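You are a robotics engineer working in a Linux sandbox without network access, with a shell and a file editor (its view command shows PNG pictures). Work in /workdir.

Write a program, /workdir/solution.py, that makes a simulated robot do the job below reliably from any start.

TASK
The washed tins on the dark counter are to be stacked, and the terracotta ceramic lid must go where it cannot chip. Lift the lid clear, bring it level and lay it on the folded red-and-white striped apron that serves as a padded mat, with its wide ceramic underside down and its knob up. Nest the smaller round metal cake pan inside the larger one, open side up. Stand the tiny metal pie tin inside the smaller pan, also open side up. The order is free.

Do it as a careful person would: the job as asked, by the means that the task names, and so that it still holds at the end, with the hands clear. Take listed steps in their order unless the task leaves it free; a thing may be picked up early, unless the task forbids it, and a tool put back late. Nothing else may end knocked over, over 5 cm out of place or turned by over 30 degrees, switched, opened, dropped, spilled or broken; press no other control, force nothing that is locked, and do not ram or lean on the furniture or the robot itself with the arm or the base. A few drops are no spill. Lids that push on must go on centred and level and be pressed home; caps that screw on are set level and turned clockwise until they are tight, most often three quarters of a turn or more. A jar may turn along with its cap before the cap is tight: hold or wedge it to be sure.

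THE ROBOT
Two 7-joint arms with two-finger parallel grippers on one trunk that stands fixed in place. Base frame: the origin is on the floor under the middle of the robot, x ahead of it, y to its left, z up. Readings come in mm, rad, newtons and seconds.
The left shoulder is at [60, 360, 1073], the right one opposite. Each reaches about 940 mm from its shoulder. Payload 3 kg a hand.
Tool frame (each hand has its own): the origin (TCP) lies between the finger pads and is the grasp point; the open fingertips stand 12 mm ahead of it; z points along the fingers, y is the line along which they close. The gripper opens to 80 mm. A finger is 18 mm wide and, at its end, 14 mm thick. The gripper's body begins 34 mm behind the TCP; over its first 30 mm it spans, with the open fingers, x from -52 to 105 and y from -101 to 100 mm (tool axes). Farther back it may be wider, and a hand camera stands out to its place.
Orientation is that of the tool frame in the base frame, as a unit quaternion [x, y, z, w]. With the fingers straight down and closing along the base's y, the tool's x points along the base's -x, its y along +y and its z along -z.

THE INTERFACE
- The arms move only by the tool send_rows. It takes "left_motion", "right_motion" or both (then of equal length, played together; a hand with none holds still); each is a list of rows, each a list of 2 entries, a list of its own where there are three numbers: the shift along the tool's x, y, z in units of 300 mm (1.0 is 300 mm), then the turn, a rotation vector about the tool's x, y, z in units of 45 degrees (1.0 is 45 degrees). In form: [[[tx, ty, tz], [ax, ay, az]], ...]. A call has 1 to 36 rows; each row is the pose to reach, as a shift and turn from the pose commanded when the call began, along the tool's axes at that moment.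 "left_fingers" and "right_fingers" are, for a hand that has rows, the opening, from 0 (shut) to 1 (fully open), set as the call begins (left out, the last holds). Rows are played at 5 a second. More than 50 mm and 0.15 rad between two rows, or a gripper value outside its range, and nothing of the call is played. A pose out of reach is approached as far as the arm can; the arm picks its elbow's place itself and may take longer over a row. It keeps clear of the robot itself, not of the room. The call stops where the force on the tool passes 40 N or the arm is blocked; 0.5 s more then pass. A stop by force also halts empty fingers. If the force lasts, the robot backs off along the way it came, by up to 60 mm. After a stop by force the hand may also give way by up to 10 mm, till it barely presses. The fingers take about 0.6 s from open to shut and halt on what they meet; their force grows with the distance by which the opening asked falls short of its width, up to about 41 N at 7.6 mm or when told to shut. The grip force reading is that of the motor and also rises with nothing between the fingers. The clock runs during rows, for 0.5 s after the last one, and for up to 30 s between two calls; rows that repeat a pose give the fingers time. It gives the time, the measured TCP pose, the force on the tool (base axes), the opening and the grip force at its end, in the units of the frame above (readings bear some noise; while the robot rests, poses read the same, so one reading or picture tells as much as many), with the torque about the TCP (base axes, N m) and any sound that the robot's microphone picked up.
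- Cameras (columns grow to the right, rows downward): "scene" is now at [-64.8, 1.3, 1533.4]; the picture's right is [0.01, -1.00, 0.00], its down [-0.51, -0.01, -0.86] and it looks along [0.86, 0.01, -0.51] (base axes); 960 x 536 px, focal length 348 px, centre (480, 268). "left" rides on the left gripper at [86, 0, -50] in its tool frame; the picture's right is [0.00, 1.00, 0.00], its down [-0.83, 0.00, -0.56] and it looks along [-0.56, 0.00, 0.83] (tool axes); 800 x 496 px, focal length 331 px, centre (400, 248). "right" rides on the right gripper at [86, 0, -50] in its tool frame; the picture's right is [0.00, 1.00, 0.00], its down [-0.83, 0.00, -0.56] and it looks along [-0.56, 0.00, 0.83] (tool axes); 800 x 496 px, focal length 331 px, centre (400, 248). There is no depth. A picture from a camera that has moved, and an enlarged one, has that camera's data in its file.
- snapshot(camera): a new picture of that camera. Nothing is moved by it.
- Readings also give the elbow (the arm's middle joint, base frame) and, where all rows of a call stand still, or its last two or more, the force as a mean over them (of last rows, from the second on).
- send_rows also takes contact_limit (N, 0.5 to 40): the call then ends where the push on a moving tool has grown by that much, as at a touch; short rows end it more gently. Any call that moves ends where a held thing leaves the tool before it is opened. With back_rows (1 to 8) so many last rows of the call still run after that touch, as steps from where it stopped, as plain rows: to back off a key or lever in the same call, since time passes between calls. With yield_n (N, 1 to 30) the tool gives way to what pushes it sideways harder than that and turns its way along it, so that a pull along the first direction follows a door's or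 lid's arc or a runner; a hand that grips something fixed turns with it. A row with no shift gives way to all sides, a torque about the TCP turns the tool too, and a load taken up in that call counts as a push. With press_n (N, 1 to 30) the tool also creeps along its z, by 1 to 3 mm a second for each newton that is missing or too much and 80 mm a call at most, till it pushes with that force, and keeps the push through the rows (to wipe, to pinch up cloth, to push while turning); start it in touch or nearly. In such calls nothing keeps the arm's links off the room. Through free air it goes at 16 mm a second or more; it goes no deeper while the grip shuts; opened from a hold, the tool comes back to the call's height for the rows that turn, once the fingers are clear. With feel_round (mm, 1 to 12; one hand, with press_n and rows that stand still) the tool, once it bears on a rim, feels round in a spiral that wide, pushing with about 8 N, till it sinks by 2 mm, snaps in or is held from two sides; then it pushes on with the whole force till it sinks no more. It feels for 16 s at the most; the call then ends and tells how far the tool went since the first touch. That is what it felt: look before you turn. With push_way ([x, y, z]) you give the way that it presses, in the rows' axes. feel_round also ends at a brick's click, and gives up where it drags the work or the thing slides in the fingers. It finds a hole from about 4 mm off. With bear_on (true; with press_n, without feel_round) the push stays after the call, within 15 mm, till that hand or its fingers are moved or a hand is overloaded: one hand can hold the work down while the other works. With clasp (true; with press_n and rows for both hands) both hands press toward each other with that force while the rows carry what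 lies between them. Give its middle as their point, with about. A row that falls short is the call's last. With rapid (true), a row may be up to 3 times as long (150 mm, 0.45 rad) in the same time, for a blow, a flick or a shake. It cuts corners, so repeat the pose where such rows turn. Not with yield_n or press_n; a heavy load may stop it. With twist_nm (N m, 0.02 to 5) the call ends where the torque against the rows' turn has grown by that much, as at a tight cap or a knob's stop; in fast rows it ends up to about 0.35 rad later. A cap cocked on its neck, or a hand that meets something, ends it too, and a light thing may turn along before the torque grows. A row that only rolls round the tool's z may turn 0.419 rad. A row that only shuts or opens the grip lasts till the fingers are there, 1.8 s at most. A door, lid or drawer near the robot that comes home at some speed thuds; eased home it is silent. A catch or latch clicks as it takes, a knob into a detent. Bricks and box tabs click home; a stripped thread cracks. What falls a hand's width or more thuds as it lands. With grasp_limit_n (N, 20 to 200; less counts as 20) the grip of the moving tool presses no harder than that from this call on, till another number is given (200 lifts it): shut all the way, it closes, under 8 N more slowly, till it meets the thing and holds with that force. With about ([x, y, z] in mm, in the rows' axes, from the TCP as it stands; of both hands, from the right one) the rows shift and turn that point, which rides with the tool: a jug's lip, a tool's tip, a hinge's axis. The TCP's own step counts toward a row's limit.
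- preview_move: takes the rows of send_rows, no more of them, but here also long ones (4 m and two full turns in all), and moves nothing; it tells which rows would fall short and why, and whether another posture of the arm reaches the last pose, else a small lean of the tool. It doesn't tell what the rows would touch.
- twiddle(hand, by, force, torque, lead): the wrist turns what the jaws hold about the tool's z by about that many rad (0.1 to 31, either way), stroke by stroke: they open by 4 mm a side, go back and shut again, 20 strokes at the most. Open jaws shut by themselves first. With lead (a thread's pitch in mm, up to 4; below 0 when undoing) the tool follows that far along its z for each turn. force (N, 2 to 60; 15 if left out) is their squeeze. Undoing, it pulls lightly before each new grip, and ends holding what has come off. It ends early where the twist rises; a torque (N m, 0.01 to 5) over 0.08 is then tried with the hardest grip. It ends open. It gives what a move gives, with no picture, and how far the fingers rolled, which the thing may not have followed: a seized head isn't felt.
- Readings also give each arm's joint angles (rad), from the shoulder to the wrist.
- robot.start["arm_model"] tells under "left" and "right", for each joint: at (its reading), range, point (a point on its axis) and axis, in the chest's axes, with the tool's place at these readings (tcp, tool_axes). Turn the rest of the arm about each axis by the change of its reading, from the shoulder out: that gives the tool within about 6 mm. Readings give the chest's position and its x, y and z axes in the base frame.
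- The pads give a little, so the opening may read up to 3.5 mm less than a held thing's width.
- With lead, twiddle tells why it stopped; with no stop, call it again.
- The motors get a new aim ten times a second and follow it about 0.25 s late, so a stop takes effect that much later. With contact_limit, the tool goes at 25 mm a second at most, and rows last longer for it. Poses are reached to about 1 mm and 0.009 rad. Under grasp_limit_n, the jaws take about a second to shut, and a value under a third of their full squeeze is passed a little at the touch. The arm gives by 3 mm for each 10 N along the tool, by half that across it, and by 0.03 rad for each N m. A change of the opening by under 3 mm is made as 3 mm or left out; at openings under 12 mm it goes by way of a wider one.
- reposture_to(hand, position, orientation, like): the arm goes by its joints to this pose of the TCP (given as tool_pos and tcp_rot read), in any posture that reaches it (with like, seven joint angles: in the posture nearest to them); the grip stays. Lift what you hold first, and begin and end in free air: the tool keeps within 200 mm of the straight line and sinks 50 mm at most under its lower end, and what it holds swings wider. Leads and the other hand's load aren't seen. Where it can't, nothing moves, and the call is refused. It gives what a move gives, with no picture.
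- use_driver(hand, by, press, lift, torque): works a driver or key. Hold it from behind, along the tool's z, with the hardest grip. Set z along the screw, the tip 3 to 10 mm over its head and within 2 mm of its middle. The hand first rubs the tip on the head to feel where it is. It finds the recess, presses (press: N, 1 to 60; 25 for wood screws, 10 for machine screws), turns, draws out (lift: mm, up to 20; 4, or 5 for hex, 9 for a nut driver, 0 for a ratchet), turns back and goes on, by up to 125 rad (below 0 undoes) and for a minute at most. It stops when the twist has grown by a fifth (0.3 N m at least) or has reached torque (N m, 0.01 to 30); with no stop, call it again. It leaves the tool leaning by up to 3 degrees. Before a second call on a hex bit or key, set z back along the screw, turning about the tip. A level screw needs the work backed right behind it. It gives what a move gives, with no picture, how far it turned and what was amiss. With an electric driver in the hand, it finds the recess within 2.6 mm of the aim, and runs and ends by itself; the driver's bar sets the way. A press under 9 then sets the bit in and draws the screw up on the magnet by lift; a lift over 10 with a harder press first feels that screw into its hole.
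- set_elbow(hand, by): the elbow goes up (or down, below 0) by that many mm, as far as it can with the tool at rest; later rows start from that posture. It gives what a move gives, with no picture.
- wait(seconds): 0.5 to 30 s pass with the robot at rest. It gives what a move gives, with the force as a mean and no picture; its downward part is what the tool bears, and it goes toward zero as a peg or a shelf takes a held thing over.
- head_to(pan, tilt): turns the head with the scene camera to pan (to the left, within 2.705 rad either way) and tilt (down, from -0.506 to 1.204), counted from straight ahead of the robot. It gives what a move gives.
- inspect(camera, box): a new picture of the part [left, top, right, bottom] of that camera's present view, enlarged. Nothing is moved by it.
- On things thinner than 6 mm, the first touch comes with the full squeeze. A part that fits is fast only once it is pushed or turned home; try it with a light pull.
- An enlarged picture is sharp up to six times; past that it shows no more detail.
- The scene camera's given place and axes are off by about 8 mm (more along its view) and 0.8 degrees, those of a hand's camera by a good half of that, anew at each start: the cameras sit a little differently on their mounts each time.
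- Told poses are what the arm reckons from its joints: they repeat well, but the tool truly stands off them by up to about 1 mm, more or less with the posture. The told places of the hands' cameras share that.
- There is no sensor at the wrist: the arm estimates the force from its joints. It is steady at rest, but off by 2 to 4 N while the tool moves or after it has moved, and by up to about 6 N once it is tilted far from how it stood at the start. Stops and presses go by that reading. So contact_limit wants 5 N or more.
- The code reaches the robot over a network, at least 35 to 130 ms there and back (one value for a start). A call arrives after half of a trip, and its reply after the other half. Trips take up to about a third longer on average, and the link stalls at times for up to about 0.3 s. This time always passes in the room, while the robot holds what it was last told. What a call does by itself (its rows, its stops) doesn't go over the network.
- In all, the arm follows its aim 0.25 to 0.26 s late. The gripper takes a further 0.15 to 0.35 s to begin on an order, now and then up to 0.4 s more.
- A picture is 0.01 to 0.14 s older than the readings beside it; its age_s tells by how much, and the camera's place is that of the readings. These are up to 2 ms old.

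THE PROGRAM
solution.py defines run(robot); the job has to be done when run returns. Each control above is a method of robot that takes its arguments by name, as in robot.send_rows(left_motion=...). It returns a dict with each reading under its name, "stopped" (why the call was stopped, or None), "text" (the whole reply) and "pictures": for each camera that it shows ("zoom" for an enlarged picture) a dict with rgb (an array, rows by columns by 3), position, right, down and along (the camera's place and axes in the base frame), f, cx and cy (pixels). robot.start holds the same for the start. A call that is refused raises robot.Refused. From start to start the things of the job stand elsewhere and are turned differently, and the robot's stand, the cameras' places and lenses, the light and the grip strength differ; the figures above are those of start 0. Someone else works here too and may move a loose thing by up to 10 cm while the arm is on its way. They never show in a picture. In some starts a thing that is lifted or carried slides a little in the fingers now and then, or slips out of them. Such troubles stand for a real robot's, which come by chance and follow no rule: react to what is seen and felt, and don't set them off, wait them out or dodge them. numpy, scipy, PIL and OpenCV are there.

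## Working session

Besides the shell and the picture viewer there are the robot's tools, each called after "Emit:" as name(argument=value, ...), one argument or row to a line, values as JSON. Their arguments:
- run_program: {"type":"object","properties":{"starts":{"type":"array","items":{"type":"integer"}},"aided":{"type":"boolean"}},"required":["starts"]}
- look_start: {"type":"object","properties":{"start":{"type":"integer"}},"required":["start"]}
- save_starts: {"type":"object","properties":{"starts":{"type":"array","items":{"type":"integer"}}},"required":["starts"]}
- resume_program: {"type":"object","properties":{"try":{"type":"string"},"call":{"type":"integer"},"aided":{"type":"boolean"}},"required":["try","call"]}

Start 0 reads:
time: 0.0
left_tool_pos: [523.3, 80.5, 1242.1]
left_tcp_rot: [0.0, 1.0, 0.0, -0.001]
left_contact_force: [0.0, 0.0, 0.0]
left_torque: [0.0, 0.0, 0.0]
left_grip_width: 80.1
left_finger_force: 0.0
left_joint angles: [0.408, -0.058, 0.129, 1.695, 0.009, 1.504, 0.538]
left_elbow: [113.9, 325.1, 1393.0]
right_tool_pos: [416.9, -313.0, 1154.4]
right_tcp_rot: [-0.001, 1.0, 0.0, 0.0]
right_contact_force: [0.0, 0.0, 0.0]
right_torque: [0.0, 0.0, 0.0]
right_grip_width: 80.1
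right_finger_force: 0.1
right_joint angles: [0.026, -0.637, 0.084, 2.454, 0.051, 1.323, 0.08]
right_elbow: [-61.9, -355.8, 1376.0]
chest position: [-0.0, -0.2, 1073.2]
chest axes: [[1.0, 0.0, 0.0], [0.0, 1.0, 0.0], [0.0, 0.0, 1.0]]
head pan, tilt: [0.012, 0.534]
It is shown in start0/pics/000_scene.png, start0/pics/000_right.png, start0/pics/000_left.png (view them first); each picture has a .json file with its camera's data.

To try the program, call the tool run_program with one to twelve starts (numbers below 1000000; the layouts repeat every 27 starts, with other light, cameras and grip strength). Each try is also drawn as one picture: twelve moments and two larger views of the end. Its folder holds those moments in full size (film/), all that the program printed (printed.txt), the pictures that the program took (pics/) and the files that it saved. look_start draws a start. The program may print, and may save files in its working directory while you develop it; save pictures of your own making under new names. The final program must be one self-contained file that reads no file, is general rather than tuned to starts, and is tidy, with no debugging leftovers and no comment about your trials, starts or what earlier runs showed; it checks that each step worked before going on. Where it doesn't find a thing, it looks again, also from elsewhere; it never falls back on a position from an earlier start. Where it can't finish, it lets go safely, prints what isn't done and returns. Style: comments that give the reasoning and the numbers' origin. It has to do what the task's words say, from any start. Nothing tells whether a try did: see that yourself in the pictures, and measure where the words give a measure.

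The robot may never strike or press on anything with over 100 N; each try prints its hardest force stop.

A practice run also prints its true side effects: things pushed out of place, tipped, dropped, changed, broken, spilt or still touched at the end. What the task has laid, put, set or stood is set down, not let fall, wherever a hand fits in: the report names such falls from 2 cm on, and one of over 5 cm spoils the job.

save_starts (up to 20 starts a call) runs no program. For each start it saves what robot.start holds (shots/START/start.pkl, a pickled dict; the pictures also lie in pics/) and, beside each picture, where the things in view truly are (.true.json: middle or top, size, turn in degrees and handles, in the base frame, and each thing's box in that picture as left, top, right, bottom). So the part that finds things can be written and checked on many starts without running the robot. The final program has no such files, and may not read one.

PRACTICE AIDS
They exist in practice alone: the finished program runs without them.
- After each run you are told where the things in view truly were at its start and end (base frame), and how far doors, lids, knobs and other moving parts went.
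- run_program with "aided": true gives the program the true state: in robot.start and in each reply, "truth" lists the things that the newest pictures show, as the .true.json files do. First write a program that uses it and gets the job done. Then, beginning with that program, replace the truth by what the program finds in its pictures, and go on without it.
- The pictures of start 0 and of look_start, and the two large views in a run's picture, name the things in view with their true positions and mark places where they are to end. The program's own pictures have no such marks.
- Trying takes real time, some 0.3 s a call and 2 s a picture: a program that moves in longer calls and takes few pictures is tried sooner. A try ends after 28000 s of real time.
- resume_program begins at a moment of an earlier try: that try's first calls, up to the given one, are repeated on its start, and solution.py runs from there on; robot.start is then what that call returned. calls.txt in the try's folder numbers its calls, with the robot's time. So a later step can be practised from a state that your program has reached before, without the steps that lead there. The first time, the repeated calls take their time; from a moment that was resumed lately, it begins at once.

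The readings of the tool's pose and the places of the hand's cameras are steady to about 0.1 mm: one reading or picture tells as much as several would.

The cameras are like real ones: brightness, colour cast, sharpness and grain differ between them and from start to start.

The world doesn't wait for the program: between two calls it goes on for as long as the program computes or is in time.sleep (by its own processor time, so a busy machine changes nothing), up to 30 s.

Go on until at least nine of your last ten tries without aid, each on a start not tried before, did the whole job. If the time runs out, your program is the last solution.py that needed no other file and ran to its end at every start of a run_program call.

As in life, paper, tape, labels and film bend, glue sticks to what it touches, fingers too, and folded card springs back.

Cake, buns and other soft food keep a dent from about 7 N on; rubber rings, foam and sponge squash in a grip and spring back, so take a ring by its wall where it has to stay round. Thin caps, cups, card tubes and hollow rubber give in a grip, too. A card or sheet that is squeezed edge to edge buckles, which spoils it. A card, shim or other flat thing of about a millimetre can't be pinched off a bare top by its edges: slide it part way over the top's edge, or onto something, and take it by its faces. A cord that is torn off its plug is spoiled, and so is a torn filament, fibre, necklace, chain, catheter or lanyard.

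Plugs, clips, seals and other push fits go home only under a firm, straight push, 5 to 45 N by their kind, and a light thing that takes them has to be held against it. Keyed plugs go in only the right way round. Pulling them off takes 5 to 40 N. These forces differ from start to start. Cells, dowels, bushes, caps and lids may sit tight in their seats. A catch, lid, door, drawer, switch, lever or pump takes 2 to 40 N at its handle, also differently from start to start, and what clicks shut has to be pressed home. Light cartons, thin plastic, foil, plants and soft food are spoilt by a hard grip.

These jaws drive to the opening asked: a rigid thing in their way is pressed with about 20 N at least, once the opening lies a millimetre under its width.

```bash
cd /workdir; ls -laR . | head -50; cat start0/pics/*.json; nproc; free -g; python3 -c "import numpy, scipy, cv2, PIL; print(numpy.__version__, scipy.__version__, cv2.__version__, PIL.__version__)"
```

```text
.:
total 16
drwxr-xr-x  4 agent agent 4096 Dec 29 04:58 .
drwxr-xr-x 22 root  root  4096 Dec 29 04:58 ..
drwxr-xr-x  2 agent agent 4096 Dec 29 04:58 pics
drwxr-xr-x  3 agent agent 4096 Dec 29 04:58 start0

./pics:
total 8
drwxr-xr-x 2 agent agent 4096 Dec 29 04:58 .
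drwxr-xr-x 4 agent agent 4096 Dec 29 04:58 ..

./start0:
total 12
drwxr-xr-x 3 agent agent 4096 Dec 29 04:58 .
drwxr-xr-x 4 agent agent 4096 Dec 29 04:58 ..
drwxr-xr-x 2 agent agent 4096 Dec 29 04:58 pics

./start0/pics:
total 1656
drwxr-xr-x 2 agent agent   4096 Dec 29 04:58 .
drwxr-xr-x 3 agent agent   4096 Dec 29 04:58 ..
-rw-r--r-- 1 agent agent    191 Jan  1  1970 000_left.json
-rw-r--r-- 1 agent agent 529372 Jan  1  1970 000_left.png
-rw-r--r-- 1 agent agent    192 Jan  1  1970 000_right.json
-rw-r--r-- 1 agent agent 476781 Jan  1  1970 000_right.png
-rw-r--r-- 1 agent agent    194 Jan  1  1970 000_scene.json
-rw-r--r-- 1 agent agent 662990 Jan  1  1970 000_scene.png
{"position": [436.3, 80.2, 1292.3], "right": [-0.0006, 1.0, -0.0004], "down": [0.8276, 0.0007, 0.5614], "along": [0.5614, -0.0, -0.8276], "f": 330.6, "cx": 400.0, "cy": 248.0, "age_s": 0.038}{"position": [330.8, -313.0, 1203.9], "right": [-0.0012, 1.0, -0.0], "down": [0.8264, 0.0011, 0.5629], "along": [0.5629, 0.0007, -0.8264], "f": 330.6, "cx": 400.0, "cy": 248.0, "age_s": 0.018}{"position": [-64.8, 1.3, 1533.4], "right": [0.0129, -0.9999, 0.0], "down": [-0.5093, -0.0066, -0.8606], "along": [0.8605, 0.0111, -0.5093], "f": 348.4, "cx": 480.0, "cy": 268.0, "age_s": 0.034}2
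               total        used        free      shared  buff/cache   available
Mem:               3           0           3           0           0           3
Swap:              0           0           0
2.3.5 1.16.1 4.12.0 12.3.0
```

View /workdir/start0/pics/000_scene.png

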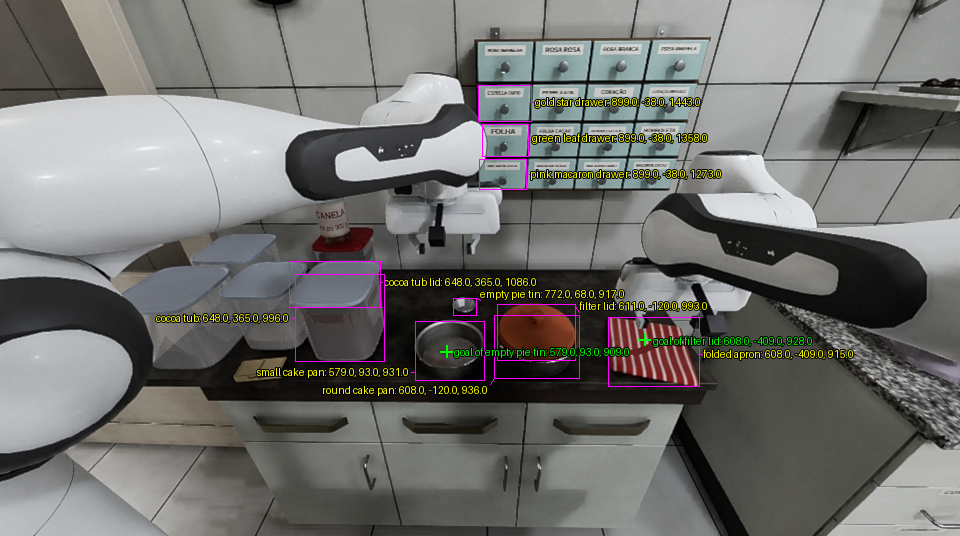

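View /workdir/start0/pics/000_right.png

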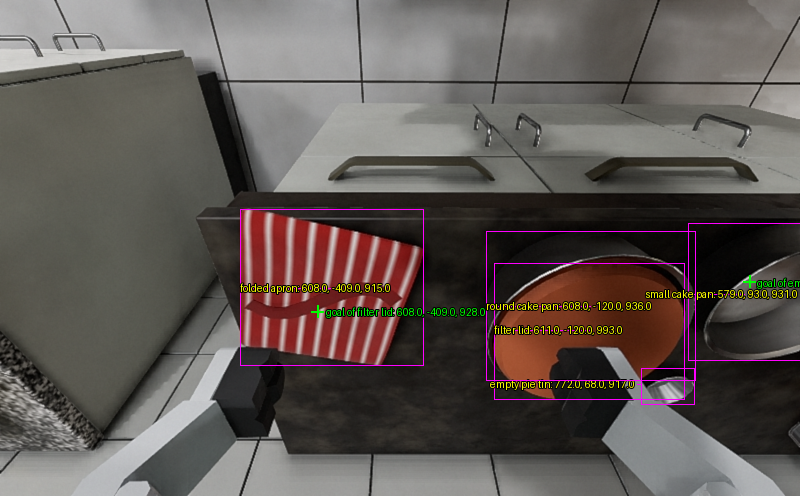

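View /workdir/start0/pics/000_left.png

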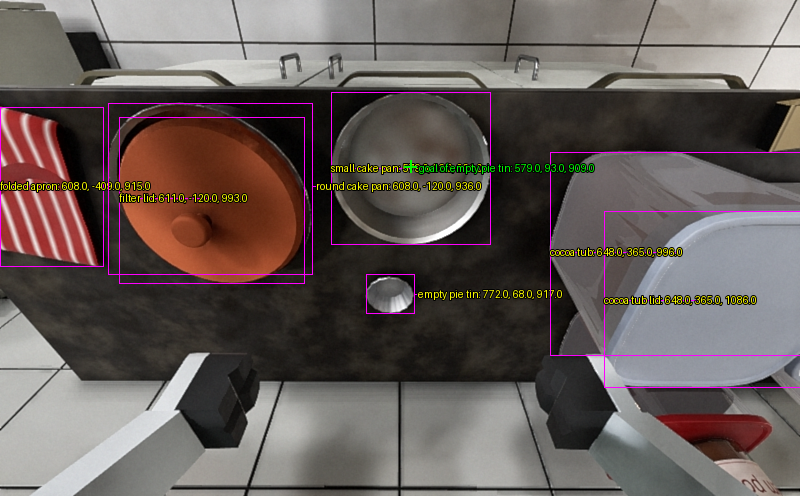

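Emit:
save_starts(
  starts=[0,1,2,3,4,5,6,7,8,9,10,11,12,13,14,15,16,17,18,19],
)

```text
shots/0: start.pkl, pics/000_scene.true.json, pics/000_right.true.json, pics/000_left.true.json
shots/1: start.pkl, pics/000_scene.true.json, pics/000_right.true.json, pics/000_left.true.json
shots/2: start.pkl, pics/000_scene.true.json, pics/000_right.true.json, pics/000_left.true.json
shots/3: start.pkl, pics/000_scene.true.json, pics/000_right.true.json, pics/000_left.true.json
shots/4: start.pkl, pics/000_scene.true.json, pics/000_right.true.json, pics/000_left.true.json
shots/5: start.pkl, pics/000_scene.true.json, pics/000_right.true.json, pics/000_left.true.json
shots/6: start.pkl, pics/000_scene.true.json, pics/000_right.true.json, pics/000_left.true.json
shots/7: start.pkl, pics/000_scene.true.json, pics/000_right.true.json, pics/000_left.true.json
shots/8: start.pkl, pics/000_scene.true.json, pics/000_right.true.json, pics/000_left.true.json
shots/9: start.pkl, pics/000_scene.true.json, pics/000_right.true.json, pics/000_left.true.json
shots/10: start.pkl, pics/000_scene.true.json, pics/000_right.true.json, pics/000_left.true.json
shots/11: start.pkl, pics/000_scene.true.json, pics/000_right.true.json, pics/000_left.true.json
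shots/12: start.pkl, pics/000_scene.true.json, pics/000_right.true.json, pics/000_left.true.json
shots/13: start.pkl, pics/000_scene.true.json, pics/000_right.true.json, pics/000_left.true.json
shots/14: start.pkl, pics/000_scene.true.json, pics/000_right.true.json, pics/000_left.true.json
shots/15: start.pkl, pics/000_scene.true.json, pics/000_right.true.json, pics/000_left.true.json
shots/16: start.pkl, pics/000_scene.true.json, pics/000_right.true.json, pics/000_left.true.json
shots/17: start.pkl, pics/000_scene.true.json, pics/000_right.true.json, pics/000_left.true.json
shots/18: start.pkl, pics/000_scene.true.json, pics/000_right.true.json, pics/000_left.true.json
shots/19: start.pkl, pics/000_scene.true.json, pics/000_right.true.json, pics/000_left.true.json
```

```bash
cd /workdir; ls -R shots/0; cat shots/0/pics/000_scene.true.json; echo; cat shots/0/pics/000_left.true.json; python3 -c "
import pickle
d=pickle.load(open('shots/0/start.pkl','rb'))
for k,v in d.items():
    if k=='pictures':
        for c,p in v.items(): print(c,{a:(b if a!='rgb' else b.shape) for a,b in p.items()})
    else: print(k,repr(v))
"
```

```text
shots/0:
pics
start.pkl

shots/0/pics:
000_left.json
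000_left.png
000_left.true.json
000_right.json
000_right.png
000_right.true.json
000_scene.json
000_scene.png
000_scene.true.json
{"time_s": 0.0, "things": [{"name": "filter lid", "centre": [611.0, -120.0, 993.0], "size": [192.0, 192.0, 54.0], "yaw": 0.0, "tilt": 3, "foot_top_z": [961.0, 1026.0], "handles": [[610.0, -120.0, 1014.0]], "box": [497, 304, 575, 360]}, {"name": "folded apron", "centre": [608.0, -409.0, 915.0], "size": [196.0, 206.0, 20.0], "yaw": 75.0, "tilt": 0, "foot_top_z": [904.0, 926.0], "box": [608, 317, 699, 386]}, {"name": "small cake pan", "centre": [579.0, 93.0, 931.0], "size": [168.0, 160.0, 52.0], "yaw": -106.0, "tilt": 0, "foot_top_z": [905.0, 957.0], "box": [415, 321, 484, 380]}, {"name": "empty pie tin", "centre": [772.0, 68.0, 917.0], "size": [68.0, 68.0, 23.0], "yaw": -110.0, "tilt": 0, "foot_top_z": [905.0, 928.0], "box": [453, 298, 476, 315]}, {"name": "dirty pan", "top": [579.0, 93.0, 909.0], "size": [107.0, 107.0], "yaw": -106.0}, {"name": "cocoa tub lid", "centre": [648.0, 365.0, 1086.0], "size": [197.0, 176.0, 10.0], "yaw": 0.0, "tilt": 0, "foot_top_z": [1081.0, 1091.0], "box": [289, 261, 380, 307]}, {"name": "round cake pan", "centre": [608.0, -120.0, 936.0], "size": [208.0, 198.0, 62.0], "yaw": 0.0, "tilt": 0, "foot_top_z": [905.0, 967.0], "box": [494, 315, 579, 378]}, {"name": "pink macaron drawer", "centre": [899.0, -38.0, 1273.0], "handles": [[834.0, -38.0, 1278.0]], "moves": "slides", "axis": [-1.0, 0.0, 0.0], "now": 0.0, "shut_open": [0.0, 115.0], "box": [479, 159, 526, 189]}, {"name": "cocoa tub", "centre": [648.0, 365.0, 996.0], "size": [188.0, 168.0, 182.0], "yaw": 0.0, "tilt": 0, "foot_top_z": [905.0, 1087.0], "box": [295, 274, 384, 361]}, {"name": "green leaf drawer", "centre": [899.0, -38.0, 1358.0], "handles": [[834.0, -38.0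, 1363.0]], "moves": "slides", "axis": [-1.0, 0.0, 0.0], "now": 0.0, "shut_open": [0.0, 115.0], "box": [482, 124, 528, 156]}, {"name": "gold star drawer", "centre": [899.0, -38.0, 1443.0], "handles": [[834.0, -38.0, 1448.0]], "moves": "slides", "axis": [-1.0, 0.0, 0.0], "now": 0.0, "shut_open": [0.0, 115.0], "box": [478, 85, 531, 121]}]}
{"time_s": 0.0, "things": [{"name": "filter lid", "centre": [611.0, -120.0, 993.0], "size": [192.0, 192.0, 54.0], "yaw": 0.0, "tilt": 3, "foot_top_z": [961.0, 1026.0], "handles": [[610.0, -120.0, 1014.0]], "box": [119, 117, 304, 283]}, {"name": "folded apron", "centre": [608.0, -409.0, 915.0], "size": [196.0, 206.0, 20.0], "yaw": 75.0, "tilt": 0, "foot_top_z": [904.0, 926.0], "box": [0, 107, 103, 266]}, {"name": "small cake pan", "centre": [579.0, 93.0, 931.0], "size": [168.0, 160.0, 52.0], "yaw": -106.0, "tilt": 0, "foot_top_z": [905.0, 957.0], "box": [331, 92, 490, 244]}, {"name": "empty pie tin", "centre": [772.0, 68.0, 917.0], "size": [68.0, 68.0, 23.0], "yaw": -110.0, "tilt": 0, "foot_top_z": [905.0, 928.0], "box": [366, 274, 414, 313]}, {"name": "dirty pan", "top": [579.0, 93.0, 909.0], "size": [107.0, 107.0], "yaw": -106.0}, {"name": "cocoa tub lid", "centre": [648.0, 365.0, 1086.0], "size": [197.0, 176.0, 10.0], "yaw": 0.0, "tilt": 0, "foot_top_z": [1081.0, 1091.0], "box": [604, 211, 800, 387]}, {"name": "round cake pan", "centre": [608.0, -120.0, 936.0], "size": [208.0, 198.0, 62.0], "yaw": 0.0, "tilt": 0, "foot_top_z": [905.0, 967.0], "box": [108, 103, 312, 274]}, {"name": "pink macaron drawer", "centre": [899.0, -38.0, 1273.0], "handles": [[834.0, -38.0, 1278.0]], "moves": "slides", "axis": [-1.0, 0.0, 0.0], "now": 0.0, "shut_open": [0.0, 115.0]}, {"name": "cocoa tub", "centre": [648.0, 365.0, 996.0], "size": [188.0, 168.0, 182.0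], "yaw": 0.0, "tilt": 0, "foot_top_z": [905.0, 1087.0], "box": [550, 152, 800, 355]}, {"name": "green leaf drawer", "centre": [899.0, -38.0, 1358.0], "handles": [[834.0, -38.0, 1363.0]], "moves": "slides", "axis": [-1.0, 0.0, 0.0], "now": 0.0, "shut_open": [0.0, 115.0]}, {"name": "gold star drawer", "centre": [899.0, -38.0, 1443.0], "handles": [[834.0, -38.0, 1448.0]], "moves": "slides", "axis": [-1.0, 0.0, 0.0], "now": 0.0, "shut_open": [0.0, 115.0]}]}stopped None
text 'time: 0.0\nleft_tool_pos: [523.3, 80.5, 1242.1]\nleft_tcp_rot: [0.0, 1.0, 0.0, -0.001]\nleft_contact_force: [0.0, 0.0, 0.0]\nleft_torque: [0.0, 0.0, 0.0]\nleft_grip_width: 80.1\nleft_finger_force: 0.0\nleft_joint angles: [0.408, -0.058, 0.129, 1.695, 0.009, 1.504, 0.538]\nleft_elbow: [113.9, 325.1, 1393.0]\nright_tool_pos: [416.9, -313.0, 1154.4]\nright_tcp_rot: [-0.001, 1.0, 0.0, 0.0]\nright_contact_force: [0.0, 0.0, 0.0]\nright_torque: [0.0, 0.0, 0.0]\nright_grip_width: 80.1\nright_finger_force: 0.1\nright_joint angles: [0.026, -0.637, 0.084, 2.454, 0.051, 1.323, 0.08]\nright_elbow: [-61.9, -355.8, 1376.0]\nchest position: [-0.0, -0.2, 1073.2]\nchest axes: [[1.0, 0.0, 0.0], [0.0, 1.0, 0.0], [0.0, 0.0, 1.0]]\nhead pan, tilt: [0.012, 0.534]'
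time 0.0
left_tool_pos [523.3, 80.5, 1242.1]
left_tcp_rot [0.0, 1.0, 0.0, -0.001]
left_contact_force [0.0, 0.0, 0.0]
left_torque [0.0, 0.0, 0.0]
left_grip_width 80.1
left_finger_force 0.0
left_joint angles [0.408, -0.058, 0.129, 1.695, 0.009, 1.504, 0.538]
left_elbow [113.9, 325.1, 1393.0]
right_tool_pos [416.9, -313.0, 1154.4]
right_tcp_rot [-0.001, 1.0, 0.0, 0.0]
right_contact_force [0.0, 0.0, 0.0]
right_torque [0.0, 0.0, 0.0]
right_grip_width 80.1
right_finger_force 0.1
right_joint angles [0.026, -0.637, 0.084, 2.454, 0.051, 1.323, 0.08]
right_elbow [-61.9, -355.8, 1376.0]
chest position [-0.0, -0.2, 1073.2]
chest axes [[1.0, 0.0, 0.0], [0.0, 1.0, 0.0], [0.0, 0.0, 1.0]]
head pan, tilt [0.012, 0.534]
scene {'position': array([-6.4800e+01,  1.3000e+00,  1.5334e+03]), 'right': array([ 0.0129, -0.9999,  0.    ]), 'down': array([-0.5093, -0.0066, -0.8606]), 'along': array([ 0.8605,  0.0111, -0.5093]), 'f': 348.4, 'cx': 480.0, 'cy': 268.0, 'age_s': 0.034, 'rgb': (536, 960, 3)}
right {'position': array([ 330.8, -313. , 1203.9]), 'right': array([-0.0012,  1.    , -0.    ]), 'down': array([0.8264, 0.0011, 0.5629]), 'along': array([ 5.629e-01,  7.000e-04, -8.264e-01]), 'f': 330.6, 'cx': 400.0, 'cy': 248.0, 'age_s': 0.018, 'rgb': (496, 800, 3)}
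left {'position': array([ 436.3,   80.2, 1292.3]), 'right': array([-6.e-04,  1.e+00, -4.e-04]), 'down': array([8.276e-01, 7.000e-04, 5.614e-01]), 'along': array([ 0.5614, -0.    , -0.8276]), 'f': 330.6, 'cx': 400.0, 'cy': 248.0, 'age_s': 0.038, 'rgb': (496, 800, 3)}
arm_model {'left': {'at': [0.40841, -0.05672, 0.12933, 1.69506, 0.00873, 1.5043, 0.53704], 'range': [[-2.86234, 2.86234], [-1.72788, 1.72788], [-2.86234, 2.86234], [0.10472, 3.03687], [-2.86234, 2.86234], [-0.57596, 3.12414], [-3.64774, 2.07694]], 'point': [[60.0, 360.0, 0.0], [60.0, 360.0, 0.0], [43.6, 367.1, 315.5], [114.3, 324.9, 320.1], [448.0, 125.5, 376.3], [448.0, 125.5, 376.3], [523.4, 80.5, 269.2]], 'axis': [[0.0, 0.0, -1.0], [0.3971, 0.9178, 0.0], [0.052, -0.0225, -0.9984], [0.512, 0.859, 0.0073], [-0.8573, 0.5104, 0.068], [0.5115, 0.8593, -0.0015], [0.002, 0.0005, 1.0]], 'slides': [False, False, False, False, False, False, False], 'tcp': [523.2, 80.4, 169.2], 'tool_axes': [[-1.0, -0.0002, 0.002], [-0.0002, 1.0, -0.0005], [-0.002, -0.0005, -1.0]]}, 'right': {'at': [0.02618, -0.63635, 0.08412, 2.45428, 0.05131, 1.32226, 0.08029], 'range': [[-2.86234, 2.86234], [-1.72788, 1.72788], [-2.86234, 2.86234], [0.10472, 3.03687], [-2.86234, 2.86234], [-0.57596, 3.12414], [-3.64774, 2.07694]], 'point': [[60.0, -360.0, 0.0], [60.0, -360.0, 0.0], [-127.7, -364.9, 254.1], [-61.8, -356.2, 303.0], [329.0, -320.2, 288.4], [329.0, -320.2, 288.4], [416.7, -313.0, 181.4]], 'axis': [[0.0, 0.0, 1.0], [-0.0261, 0.9997, 0.0], [-0.5941, -0.0155, 0.8043], [-0.0937, 0.9944, -0.05], [0.9661, 0.0786, -0.2459], [-0.0812, 0.9967, -0.0002], [0.0001, -0.0002, -1.0]], 'slides': [False, False, False, False, False, False, False], 'tcp': [416.8, -313.1, 81.4], 'tool_axes': [[-1.0, -0.001, -0.0001], [-0.001, 1.0, -0.0002], [0.0001, -0.0002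, -1.0]]}}
```

Emit:
save_starts(
  starts=[20,21,22,23,24,25,26,27,28,29,30,31,32,33,34,35,36,37,38,39],
)

```text
shots/20: start.pkl, pics/000_scene.true.json, pics/000_right.true.json, pics/000_left.true.json
shots/21: start.pkl, pics/000_scene.true.json, pics/000_right.true.json, pics/000_left.true.json
shots/22: start.pkl, pics/000_scene.true.json, pics/000_right.true.json, pics/000_left.true.json
shots/23: start.pkl, pics/000_scene.true.json, pics/000_right.true.json, pics/000_left.true.json
shots/24: start.pkl, pics/000_scene.true.json, pics/000_right.true.json, pics/000_left.true.json
shots/25: start.pkl, pics/000_scene.true.json, pics/000_right.true.json, pics/000_left.true.json
shots/26: start.pkl, pics/000_scene.true.json, pics/000_right.true.json, pics/000_left.true.json
shots/27: start.pkl, pics/000_scene.true.json, pics/000_right.true.json, pics/000_left.true.json
shots/28: start.pkl, pics/000_scene.true.json, pics/000_right.true.json, pics/000_left.true.json
shots/29: start.pkl, pics/000_scene.true.json, pics/000_right.true.json, pics/000_left.true.json
shots/30: start.pkl, pics/000_scene.true.json, pics/000_right.true.json, pics/000_left.true.json
shots/31: start.pkl, pics/000_scene.true.json, pics/000_right.true.json, pics/000_left.true.json
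shots/32: start.pkl, pics/000_scene.true.json, pics/000_right.true.json, pics/000_left.true.json
shots/33: start.pkl, pics/000_scene.true.json, pics/000_right.true.json, pics/000_left.true.json
shots/34: start.pkl, pics/000_scene.true.json, pics/000_right.true.json, pics/000_left.true.json
shots/35: start.pkl, pics/000_scene.true.json, pics/000_right.true.json, pics/000_left.true.json
shots/36: start.pkl, pics/000_scene.true.json, pics/000_right.true.json, pics/000_left.true.json
shots/37: start.pkl, pics/000_scene.true.json, pics/000_right.true.json, pics/000_left.true.json
shots/38: start.pkl, pics/000_scene.true.json, pics/000_right.true.json, pics/000_left.true.json
shots/39: start.pkl, pics/000_scene.true.json, pics/000_right.true.json, pics/000_left.true.json
```

```bash
cd /workdir; cat > tab.py <<'E'
import json,pickle,glob,os
import numpy as np
for s in sorted(int(x) for x in os.listdir('shots')):
    T={}
    for c in ['scene','left','right']:
        for t in json.load(open(f'shots/{s}/pics/000_{c}.true.json'))['things']:
            T[t['name']]=t
    d=pickle.load(open(f'shots/{s}/start.pkl','rb'))
    o=f'{s:2d} '
    for n in ['filter lid','round cake pan','small cake pan','empty pie tin','folded apron','cocoa tub']:
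        t=T.get(n)
        o+=f"| {[int(x) for x in t['centre']]} {int(t['yaw'])},{t['tilt']} " if t else '| none '
    print(o)
    print('     ',[T[n]['size'] for n in ['filter lid','round cake pan','small cake pan','empty pie tin','folded apron'] if n in T], T['small cake pan']['foot_top_z'], d['left_tool_pos'],d['right_tool_pos'],d['head pan, tilt'], set(T)-{'filter lid','round cake pan','small cake pan','empty pie tin','folded apron','cocoa tub','dirty pan','cocoa tub lid','pink macaron drawer','green leaf drawer','gold star drawer'})
E
python3 tab.py
```

```text
 0 | [611, -120, 993] 0,3 | [608, -120, 936] 0,0 | [579, 93, 931] -106,0 | [772, 68, 917] -110,0 | [608, -409, 915] 75,0 | [648, 365, 996] 0,0 
      [[192.0, 192.0, 54.0], [208.0, 198.0, 62.0], [168.0, 160.0, 52.0], [68.0, 68.0, 23.0], [196.0, 206.0, 20.0]] [905.0, 957.0] [523.3, 80.5, 1242.1] [416.9, -313.0, 1154.4] [0.012, 0.534] set()
 1 | [676, -120, 993] 0,4 | [673, -120, 936] 0,0 | [686, 111, 931] -119,0 | [851, 225, 917] -99,0 | [726, -426, 915] 111,0 | [713, 365, 996] 0,0 
      [[192.0, 192.0, 54.0], [208.0, 198.0, 62.0], [168.0, 160.0, 52.0], [68.0, 68.0, 23.0], [196.0, 206.0, 20.0]] [905.0, 957.0] [537.2, 210.1, 1244.1] [551.9, -258.1, 1215.0] [-0.133, 0.557] {'red heart drawer', 'yellow macaron drawer', 'green macaron drawer', 'blue star drawer', 'purple butterfly drawer', 'brown leaf drawer'}
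 2 | [643, -101, 993] 0,3 | [640, -101, 936] 0,0 | [656, 121, 931] 112,0 | [817, -18, 917] -15,0 | [883, -371, 915] -76,0 | [680, 384, 996] 0,0 
      [[192.0, 192.0, 54.0], [208.0, 198.0, 62.0], [168.0, 160.0, 52.0], [68.0, 68.0, 23.0], [196.0, 206.0, 20.0]] [905.0, 957.0] [582.8, 113.4, 1145.1] [485.4, -298.6, 1175.5] [0.188, 0.565] {'brown macaron drawer', 'green macaron drawer', 'brown leaf drawer', 'yellow macaron drawer'}
 3 | [625, -120, 993] 0,3 | [622, -120, 936] 0,0 | [655, 114, 931] 0,0 | [847, -34, 917] -97,0 | [795, -446, 915] 84,0 | [662, 365, 996] 0,0 
      [[192.0, 192.0, 54.0], [208.0, 198.0, 62.0], [168.0, 160.0, 52.0], [68.0, 68.0, 23.0], [196.0, 206.0, 20.0]] [905.0, 957.0] [617.6, 151.9, 1195.8] [464.1, -360.5, 1189.8] [-0.201, 0.504] {'guava paste tub', 'green macaron drawer', 'guava paste tub lid', 'cinnamon jar', 'oats tub lid'}
 4 | [666, -170, 993] 0,3 | [663, -170, 936] 0,0 | [612, 47, 931] 19,0 | [901, 154, 917] 46,0 | [805, -458, 915] -172,0 | [703, 315, 996] 0,0 
      [[192.0, 192.0, 54.0], [208.0, 198.0, 62.0], [168.0, 160.0, 52.0], [68.0, 68.0, 23.0], [196.0, 206.0, 20.0]] [905.0, 957.0] [509.2, 173.0, 1170.0] [525.1, -391.4, 1189.4] [-0.042, 0.654] {'brown macaron drawer', 'yellow macaron drawer', 'green macaron drawer', 'matchbox', 'purple butterfly drawer', 'orange butterfly drawer', 'oats tub lid', 'brown leaf drawer'}
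 5 | [623, -70, 993] 0,3 | [620, -70, 936] 0,0 | [705, 203, 931] 158,0 | [862, -76, 917] 40,0 | [841, -382, 915] 93,0 | [660, 415, 996] 0,0 
      [[192.0, 192.0, 54.0], [208.0, 198.0, 62.0], [168.0, 160.0, 52.0], [68.0, 68.0, 23.0], [196.0, 206.0, 20.0]] [905.0, 957.0] [597.1, 195.7, 1168.7] [596.7, -351.7, 1223.2] [-0.086, 0.85] {'brown macaron drawer', 'guava paste tub', 'yellow macaron drawer', 'green macaron drawer', 'guava paste tub lid', 'cinnamon jar', 'oats tub lid'}
 6 | [643, -170, 993] 0,3 | [640, -170, 936] 0,0 | [634, 65, 931] 156,0 | [885, 33, 917] -80,0 | [633, -424, 915] 14,0 | [680, 315, 996] 0,0 
      [[192.0, 192.0, 54.0], [208.0, 198.0, 62.0], [168.0, 160.0, 52.0], [68.0, 68.0, 23.0], [196.0, 206.0, 20.0]] [905.0, 957.0] [544.6, 155.2, 1235.5] [507.6, -408.6, 1199.2] [-0.501, 0.714] {'brown macaron drawer', 'yellow macaron drawer', 'cinnamon jar', 'lid', 'orange butterfly drawer', 'oats tub lid'}
 7 | [643, -156, 993] 0,3 | [640, -156, 936] 0,0 | [590, 112, 931] -172,0 | [769, 14, 917] 133,0 | [788, -426, 915] -12,0 | [680, 329, 996] 0,0 
      [[192.0, 192.0, 54.0], [208.0, 198.0, 62.0], [168.0, 160.0, 52.0], [68.0, 68.0, 23.0], [196.0, 206.0, 20.0]] [905.0, 957.0] [638.3, 129.6, 1196.8] [433.2, -287.4, 1248.6] [-0.173, 0.548] {'green macaron drawer', 'guava paste tub lid', 'cinnamon jar', 'oats tub lid', 'brown leaf drawer'}
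 8 | [643, -154, 993] 0,3 | [640, -154, 936] 0,0 | [593, 53, 931] -171,0 | [837, 62, 917] -160,0 | [758, -394, 915] -101,0 | [680, 331, 996] 0,0 
      [[192.0, 192.0, 54.0], [208.0, 198.0, 62.0], [168.0, 160.0, 52.0], [68.0, 68.0, 23.0], [196.0, 206.0, 20.0]] [905.0, 957.0] [606.0, 102.0, 1201.1] [525.4, -292.9, 1197.9] [-0.061, 0.686] {'yellow macaron drawer', 'green macaron drawer', 'cinnamon jar', 'purple butterfly drawer', 'orange butterfly drawer', 'brown leaf drawer'}
 9 | [643, -97, 993] 0,3 | [640, -97, 936] 0,0 | [646, 136, 931] 107,0 | [811, 160, 917] 47,0 | [655, -392, 915] 81,0 | [680, 388, 996] 0,0 
      [[192.0, 192.0, 54.0], [208.0, 198.0, 62.0], [168.0, 160.0, 52.0], [68.0, 68.0, 23.0], [196.0, 206.0, 20.0]] [905.0, 957.0] [567.8, 248.9, 1253.1] [556.2, -352.3, 1181.7] [-0.264, 0.817] {'brown macaron drawer', 'yellow macaron drawer', 'green macaron drawer', 'guava paste tub lid', 'cinnamon jar', 'oats tub lid'}
10 | [643, -153, 993] 0,3 | [640, -153, 936] 0,0 | [599, 123, 931] -10,0 | [795, 183, 917] 34,0 | [682, -432, 915] 107,0 | [680, 332, 996] 0,0 
      [[192.0, 192.0, 54.0], [208.0, 198.0, 62.0], [168.0, 160.0, 52.0], [68.0, 68.0, 23.0], [196.0, 206.0, 20.0]] [905.0, 957.0] [552.5, 164.8, 1238.1] [557.9, -333.8, 1156.4] [-0.267, 0.66] {'yellow macaron drawer', 'green macaron drawer', 'purple butterfly drawer', 'lid', 'orange butterfly drawer', 'oats tub lid'}
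11 | [643, -113, 993] 0,3 | [640, -113, 936] 0,0 | [774, 131, 931] 86,0 | [881, -25, 917] 157,0 | [821, -378, 915] -165,0 | [680, 372, 996] 0,0 
      [[192.0, 192.0, 54.0], [208.0, 198.0, 62.0], [168.0, 160.0, 52.0], [68.0, 68.0, 23.0], [196.0, 206.0, 20.0]] [905.0, 957.0] [539.0, 92.2, 1248.2] [531.5, -279.2, 1184.4] [-0.009, 0.817] {'yellow macaron drawer', 'green macaron drawer', 'purple butterfly drawer', 'orange butterfly drawer', 'brown leaf drawer'}
12 | [609, -170, 993] 0,3 | [606, -170, 936] 0,0 | [601, 108, 931] 20,0 | [834, 192, 917] -53,0 | [657, -473, 915] 85,0 | [646, 315, 996] 0,0 
      [[192.0, 192.0, 54.0], [208.0, 198.0, 62.0], [168.0, 160.0, 52.0], [68.0, 68.0, 23.0], [196.0, 206.0, 20.0]] [905.0, 957.0] [637.6, 145.9, 1157.6] [476.5, -329.4, 1249.2] [-0.082, 0.59] {'yellow macaron drawer', 'oats tub lid', 'guava paste tub lid', 'cinnamon jar', 'oats tub', 'guava paste tub'}
13 | [670, -70, 993] 0,3 | [667, -70, 936] 0,0 | [617, 182, 931] -167,0 | [854, 269, 917] -180,0 | [740, -345, 915] -67,0 | [707, 415, 996] 0,0 
      [[192.0, 192.0, 54.0], [208.0, 198.0, 62.0], [168.0, 160.0, 52.0], [68.0, 68.0, 23.0], [196.0, 206.0, 20.0]] [905.0, 957.0] [553.2, 191.6, 1210.5] [493.0, -264.3, 1234.3] [-0.056, 0.791] {'brown macaron drawer', 'yellow macaron drawer', 'green macaron drawer', 'purple butterfly drawer', 'brown leaf drawer'}
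14 | [643, -198, 993] 0,3 | [640, -198, 936] 0,0 | [643, 52, 931] -78,0 | [850, -208, 917] -168,0 | [787, -480, 915] -81,0 | [680, 287, 996] 0,0 
      [[192.0, 192.0, 54.0], [208.0, 198.0, 62.0], [168.0, 160.0, 52.0], [68.0, 68.0, 23.0], [196.0, 206.0, 20.0]] [905.0, 957.0] [535.7, 36.6, 1191.6] [396.1, -374.6, 1170.6] [-0.099, 0.766] {'green macaron drawer'}
15 | [643, -168, 993] 0,3 | [640, -168, 936] 0,0 | [584, 97, 931] -21,0 | [812, 14, 917] 131,0 | [863, -430, 915] -19,0 | [680, 317, 996] 0,0 
      [[192.0, 192.0, 54.0], [208.0, 198.0, 62.0], [168.0, 160.0, 52.0], [68.0, 68.0, 23.0], [196.0, 206.0, 20.0]] [905.0, 957.0] [531.3, 132.1, 1184.2] [438.5, -327.8, 1224.8] [0.087, 0.801] {'oats tub lid'}
16 | [643, -169, 993] 0,3 | [640, -169, 936] 0,0 | [611, 75, 931] -156,0 | [835, -166, 917] 32,0 | [597, -434, 915] 6,0 | [680, 316, 996] 0,0 
      [[192.0, 192.0, 54.0], [208.0, 198.0, 62.0], [168.0, 160.0, 52.0], [68.0, 68.0, 23.0], [196.0, 206.0, 20.0]] [905.0, 957.0] [589.3, 88.4, 1198.9] [543.1, -392.1, 1167.5] [-0.192, 0.649] {'brown macaron drawer', 'yellow macaron drawer', 'green macaron drawer', 'purple butterfly drawer', 'orange butterfly drawer'}
17 | [643, -107, 993] 0,3 | [640, -107, 936] 0,0 | [614, 127, 931] 150,0 | [826, -8, 917] 98,0 | [839, -375, 915] -5,0 | [680, 378, 996] 0,0 
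      [[192.0, 192.0, 54.0], [208.0, 198.0, 62.0], [168.0, 160.0, 52.0], [68.0, 68.0, 23.0], [196.0, 206.0, 20.0]] [905.0, 957.0] [535.2, 113.6, 1233.2] [548.4, -335.9, 1221.8] [-0.34, 0.689] {'brown macaron drawer', 'yellow macaron drawer', 'green macaron drawer', 'white heart drawer', 'purple butterfly drawer', 'orange butterfly drawer'}
18 | [675, -170, 993] 0,3 | [672, -170, 936] 0,0 | [713, 58, 931] 109,0 | [898, 40, 917] 31,0 | [646, -414, 915] 99,0 | [712, 315, 996] 0,0 
      [[192.0, 192.0, 54.0], [208.0, 198.0, 62.0], [168.0, 160.0, 52.0], [68.0, 68.0, 23.0], [196.0, 206.0, 20.0]] [905.0, 957.0] [658.7, 130.3, 1180.6] [424.8, -299.9, 1216.2] [-0.199, 0.698] {'guava paste tub', 'green macaron drawer', 'guava paste tub lid', 'cinnamon jar', 'oats tub lid'}
19 | [665, -120, 993] 0,3 | [662, -120, 936] 0,0 | [671, 133, 931] -7,0 | [902, -138, 917] -75,0 | [871, -403, 915] -15,0 | [702, 365, 996] 0,0 
      [[192.0, 192.0, 54.0], [208.0, 198.0, 62.0], [168.0, 160.0, 52.0], [68.0, 68.0, 23.0], [196.0, 206.0, 20.0]] [905.0, 957.0] [595.2, 167.2, 1177.7] [588.2, -306.3, 1183.7] [0.073, 0.548] {'red heart drawer', 'yellow macaron drawer', 'green macaron drawer', 'purple butterfly drawer', 'orange butterfly drawer', 'brown leaf drawer'}
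20 | [643, -170, 993] 0,3 | [640, -170, 936] 0,0 | [642, 66, 931] -57,0 | [818, -134, 917] 50,0 | [623, -433, 915] 75,0 | [680, 315, 996] 0,0 
      [[192.0, 192.0, 54.0], [208.0, 198.0, 62.0], [168.0, 160.0, 52.0], [68.0, 68.0, 23.0], [196.0, 206.0, 20.0]] [905.0, 957.0] [503.9, 93.3, 1145.2] [498.2, -439.5, 1226.7] [-0.447, 0.618] {'brown macaron drawer', 'purple butterfly drawer', 'orange butterfly drawer', 'yellow macaron drawer'}
21 | [608, -70, 993] 0,3 | [605, -70, 936] 0,0 | [696, 201, 931] -53,0 | [901, 203, 917] 120,0 | [621, -377, 915] 88,0 | [645, 415, 996] 0,0 
      [[192.0, 192.0, 54.0], [208.0, 198.0, 62.0], [168.0, 160.0, 52.0], [68.0, 68.0, 23.0], [196.0, 206.0, 20.0]] [905.0, 957.0] [547.8, 194.1, 1225.3] [639.2, -245.3, 1188.8] [-0.098, 0.614] {'red heart drawer', 'yellow macaron drawer', 'green macaron drawer', 'white heart drawer', 'purple butterfly drawer', 'orange butterfly drawer', 'brown leaf drawer'}
22 | [615, -170, 993] 0,3 | [612, -170, 936] 0,0 | [575, 119, 931] 86,0 | [833, 35, 917] -21,0 | [645, -493, 915] -91,0 | [652, 315, 996] 0,0 
      [[192.0, 192.0, 54.0], [208.0, 198.0, 62.0], [168.0, 160.0, 52.0], [68.0, 68.0, 23.0], [196.0, 206.0, 20.0]] [905.0, 957.0] [560.5, 55.1, 1253.8] [491.8, -299.0, 1245.0] [-0.367, 0.552] {'purple butterfly drawer', 'green macaron drawer', 'brown leaf drawer', 'yellow macaron drawer'}
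23 | [643, -183, 993] 0,3 | [640, -183, 936] 0,0 | [624, 61, 931] 71,0 | [844, -67, 917] -112,0 | [704, -469, 915] 33,0 | [680, 302, 996] 0,0 
      [[192.0, 192.0, 54.0], [208.0, 198.0, 62.0], [168.0, 160.0, 52.0], [68.0, 68.0, 23.0], [196.0, 206.0, 20.0]] [905.0, 957.0] [558.7, 141.1, 1213.2] [568.8, -365.2, 1198.0] [-0.166, 0.702] {'red heart drawer', 'yellow macaron drawer', 'green macaron drawer', 'cinnamon jar', 'purple butterfly drawer', 'oats tub lid', 'brown leaf drawer'}
24 | [609, -70, 993] 0,3 | [606, -70, 936] 0,0 | [620, 194, 931] 166,0 | [957, 197, 917] 63,0 | [793, -334, 915] -46,0 | [646, 415, 996] 0,0 
      [[192.0, 192.0, 54.0], [208.0, 198.0, 62.0], [168.0, 160.0, 52.0], [68.0, 68.0, 23.0], [196.0, 206.0, 20.0]] [905.0, 957.0] [490.9, 208.8, 1215.5] [538.8, -236.7, 1146.0] [-0.093, 0.59] {'yellow macaron drawer', 'green macaron drawer', 'purple butterfly drawer', 'orange butterfly drawer', 'brown leaf drawer'}
25 | [643, -222, 993] 0,3 | [640, -222, 936] 0,0 | [593, 25, 931] -23,0 | [808, -118, 917] -102,0 | [661, -481, 915] -165,0 | [680, 263, 996] 0,0 
      [[192.0, 192.0, 54.0], [208.0, 198.0, 62.0], [168.0, 160.0, 52.0], [68.0, 68.0, 23.0], [196.0, 206.0, 20.0]] [905.0, 957.0] [541.1, 39.5, 1253.5] [506.0, -366.3, 1219.9] [-0.251, 0.559] {'brown macaron drawer', 'yellow macaron drawer', 'green macaron drawer', 'purple butterfly drawer', 'orange butterfly drawer'}
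26 | [613, -120, 993] 0,3 | [610, -120, 936] 0,0 | [588, 177, 931] 95,0 | [871, -54, 917] -146,0 | [838, -372, 915] -120,0 | [650, 365, 996] 0,0 
      [[192.0, 192.0, 54.0], [208.0, 198.0, 62.0], [168.0, 160.0, 52.0], [68.0, 68.0, 23.0], [196.0, 206.0, 20.0]] [905.0, 957.0] [639.6, 230.7, 1154.2] [533.4, -298.2, 1251.4] [0.098, 0.674] {'brown macaron drawer', 'guava paste tub', 'yellow macaron drawer', 'guava paste tub lid', 'cinnamon jar', 'oats tub', 'purple butterfly drawer', 'oats tub lid'}
27 | [611, -120, 993] 0,3 | [608, -120, 936] 0,0 | [579, 93, 931] -106,0 | [772, 68, 917] -110,0 | [608, -409, 915] 75,0 | [648, 365, 996] 0,0 
      [[192.0, 192.0, 54.0], [208.0, 198.0, 62.0], [168.0, 160.0, 52.0], [68.0, 68.0, 23.0], [196.0, 206.0, 20.0]] [905.0, 957.0] [532.6, 140.4, 1190.7] [554.7, -339.0, 1245.3] [-0.218, 0.855] set()
28 | [676, -120, 993] 0,4 | [673, -120, 936] 0,0 | [686, 111, 931] -119,0 | [851, 225, 917] -99,0 | [726, -426, 915] 111,0 | [713, 365, 996] 0,0 
      [[192.0, 192.0, 54.0], [208.0, 198.0, 62.0], [168.0, 160.0, 52.0], [68.0, 68.0, 23.0], [196.0, 206.0, 20.0]] [905.0, 957.0] [587.5, 235.1, 1240.8] [462.7, -289.9, 1233.5] [-0.195, 0.744] {'yellow macaron drawer', 'guava paste tub lid', 'matchbox', 'cinnamon jar', 'oats tub', 'oats tub lid'}
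29 | [643, -101, 993] 0,3 | [640, -101, 936] 0,0 | [656, 121, 931] 112,0 | [817, -18, 917] -15,0 | [883, -371, 915] -76,0 | [680, 384, 996] 0,0 
      [[192.0, 192.0, 54.0], [208.0, 198.0, 62.0], [168.0, 160.0, 52.0], [68.0, 68.0, 23.0], [196.0, 206.0, 20.0]] [905.0, 957.0] [486.4, 182.7, 1175.9] [493.9, -294.6, 1194.3] [0.012, 0.445] {'brown macaron drawer', 'yellow macaron drawer', 'green macaron drawer', 'purple butterfly drawer', 'orange butterfly drawer'}
30 | [625, -120, 993] 0,3 | [622, -120, 936] 0,0 | [655, 114, 931] 0,0 | [847, -34, 917] -97,0 | [795, -446, 915] 84,0 | [662, 365, 996] 0,0 
      [[192.0, 192.0, 54.0], [208.0, 198.0, 62.0], [168.0, 160.0, 52.0], [68.0, 68.0, 23.0], [196.0, 206.0, 20.0]] [905.0, 957.0] [559.8, 119.6, 1146.9] [576.3, -314.7, 1232.5] [-0.328, 0.829] {'green macaron drawer', 'yellow macaron drawer'}
31 | [666, -170, 993] 0,3 | [663, -170, 936] 0,0 | [612, 47, 931] 19,0 | [901, 154, 917] 46,0 | [805, -458, 915] -172,0 | [703, 315, 996] 0,0 
      [[192.0, 192.0, 54.0], [208.0, 198.0, 62.0], [168.0, 160.0, 52.0], [68.0, 68.0, 23.0], [196.0, 206.0, 20.0]] [905.0, 957.0] [571.3, 123.0, 1229.0] [520.4, -376.3, 1171.8] [0.11, 0.721] {'brown macaron drawer', 'yellow macaron drawer', 'green macaron drawer', 'purple butterfly drawer', 'orange butterfly drawer', 'oats tub lid'}
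32 | [623, -70, 993] 0,3 | [620, -70, 936] 0,0 | [705, 203, 931] 158,0 | [862, -76, 917] 40,0 | [841, -382, 915] 93,0 | [660, 415, 996] 0,0 
      [[192.0, 192.0, 54.0], [208.0, 198.0, 62.0], [168.0, 160.0, 52.0], [68.0, 68.0, 23.0], [196.0, 206.0, 20.0]] [905.0, 957.0] [570.9, 224.7, 1171.8] [611.5, -310.1, 1224.9] [-0.038, 0.621] {'brown macaron drawer', 'red heart drawer', 'yellow macaron drawer', 'green macaron drawer', 'white heart drawer', 'purple butterfly drawer', 'brown leaf drawer'}
33 | [643, -170, 993] 0,3 | [640, -170, 936] 0,0 | [634, 65, 931] 156,0 | [885, 33, 917] -80,0 | [633, -424, 915] 14,0 | [680, 315, 996] 0,0 
      [[192.0, 192.0, 54.0], [208.0, 198.0, 62.0], [168.0, 160.0, 52.0], [68.0, 68.0, 23.0], [196.0, 206.0, 20.0]] [905.0, 957.0] [542.7, 160.3, 1192.1] [516.6, -283.7, 1206.6] [-0.093, 0.63] {'yellow macaron drawer', 'green macaron drawer', 'matchbox', 'cinnamon jar', 'purple butterfly drawer', 'oats tub lid', 'brown leaf drawer'}
34 | [643, -156, 993] 0,3 | [640, -156, 936] 0,0 | [590, 112, 931] -172,0 | [769, 14, 917] 133,0 | [788, -426, 915] -12,0 | [680, 329, 996] 0,0 
      [[192.0, 192.0, 54.0], [208.0, 198.0, 62.0], [168.0, 160.0, 52.0], [68.0, 68.0, 23.0], [196.0, 206.0, 20.0]] [905.0, 957.0] [624.3, 114.6, 1145.0] [478.7, -378.8, 1185.6] [-0.01, 0.602] {'brown macaron drawer', 'guava paste tub', 'green macaron drawer', 'guava paste tub lid', 'cinnamon jar', 'oats tub lid'}
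35 | [643, -154, 993] 0,3 | [640, -154, 936] 0,0 | [593, 53, 931] -171,0 | [837, 62, 917] -160,0 | [758, -394, 915] -101,0 | [680, 331, 996] 0,0 
      [[192.0, 192.0, 54.0], [208.0, 198.0, 62.0], [168.0, 160.0, 52.0], [68.0, 68.0, 23.0], [196.0, 206.0, 20.0]] [905.0, 957.0] [477.1, 87.1, 1169.1] [582.5, -368.6, 1243.9] [-0.073, 0.752] {'brown macaron drawer', 'yellow macaron drawer', 'green macaron drawer', 'purple butterfly drawer', 'orange butterfly drawer', 'brown leaf drawer'}
36 | [643, -97, 993] 0,3 | [640, -97, 936] 0,0 | [646, 136, 931] 107,0 | [811, 160, 917] 47,0 | [655, -392, 915] 81,0 | [680, 388, 996] 0,0 
      [[192.0, 192.0, 54.0], [208.0, 198.0, 62.0], [168.0, 160.0, 52.0], [68.0, 68.0, 23.0], [196.0, 206.0, 20.0]] [905.0, 957.0] [604.0, 161.5, 1199.1] [475.1, -214.7, 1246.8] [-0.208, 0.754] {'yellow macaron drawer', 'green macaron drawer', 'guava paste tub lid', 'cinnamon jar', 'purple butterfly drawer', 'brown leaf drawer'}
37 | [643, -153, 993] 0,3 | [640, -153, 936] 0,0 | [599, 123, 931] -10,0 | [795, 183, 917] 34,0 | [682, -432, 915] 107,0 | [680, 332, 996] 0,0 
      [[192.0, 192.0, 54.0], [208.0, 198.0, 62.0], [168.0, 160.0, 52.0], [68.0, 68.0, 23.0], [196.0, 206.0, 20.0]] [905.0, 957.0] [513.6, 195.4, 1234.3] [583.6, -328.1, 1221.7] [-0.047, 0.614] {'brown macaron drawer', 'red heart drawer', 'yellow macaron drawer', 'green macaron drawer', 'white heart drawer', 'purple butterfly drawer', 'oats tub lid', 'brown leaf drawer'}
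38 | [643, -113, 993] 0,3 | [640, -113, 936] 0,0 | [774, 131, 931] 86,0 | [881, -25, 917] 157,0 | [821, -378, 915] -165,0 | [680, 372, 996] 0,0 
      [[192.0, 192.0, 54.0], [208.0, 198.0, 62.0], [168.0, 160.0, 52.0], [68.0, 68.0, 23.0], [196.0, 206.0, 20.0]] [905.0, 957.0] [662.9, 153.7, 1197.7] [572.4, -269.5, 1169.3] [-0.019, 0.785] {'guava paste tub', 'yellow macaron drawer', 'green macaron drawer', 'guava paste tub lid', 'cinnamon jar', 'oats tub lid'}
39 | [609, -170, 993] 0,3 | [606, -170, 936] 0,0 | [601, 108, 931] 20,0 | [834, 192, 917] -53,0 | [657, -473, 915] 85,0 | [646, 315, 996] 0,0 
      [[192.0, 192.0, 54.0], [208.0, 198.0, 62.0], [168.0, 160.0, 52.0], [68.0, 68.0, 23.0], [196.0, 206.0, 20.0]] [905.0, 957.0] [619.7, 203.9, 1148.3] [598.5, -304.9, 1173.7] [0.0, 0.712] {'guava paste tub', 'yellow macaron drawer', 'green macaron drawer', 'guava paste tub lid', 'cinnamon jar', 'oats tub', 'purple butterfly drawer', 'oats tub lid'}
```

```bash
cd /workdir; cat > mont.py <<'E'
import sys,cv2,numpy as np
def mont(files,out,cols,scale=1.0):
    ims=[cv2.imread(f) if isinstance(f,str) else f for f in files]
    ims=[cv2.resize(i,None,fx=scale,fy=scale,interpolation=cv2.INTER_AREA) for i in ims]
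    h=max(i.shape[0] for i in ims);w=max(i.shape[1] for i in ims)
    rows=(len(ims)+cols-1)//cols
    M=np.zeros((rows*h,cols*w,3),np.uint8)
    for k,i in enumerate(ims):
        M[k//cols*h:k//cols*h+i.shape[0],k%cols*w:k%cols*w+i.shape[1]]=i
    cv2.imwrite(out,M)
if __name__=='__main__':
    mont(sys.argv[4:],sys.argv[1],int(sys.argv[2]),float(sys.argv[3]))
E
mkdir -p v; python3 mont.py v/a.png 3 0.66 shots/{1,2,3,4,5,6,11,14,24}/pics/000_scene.png; python3 mont.py v/b.png 3 0.8 shots/{1,2,3,4,5,6,11,14,24}/pics/000_left.png
```

```text
(no output)
```

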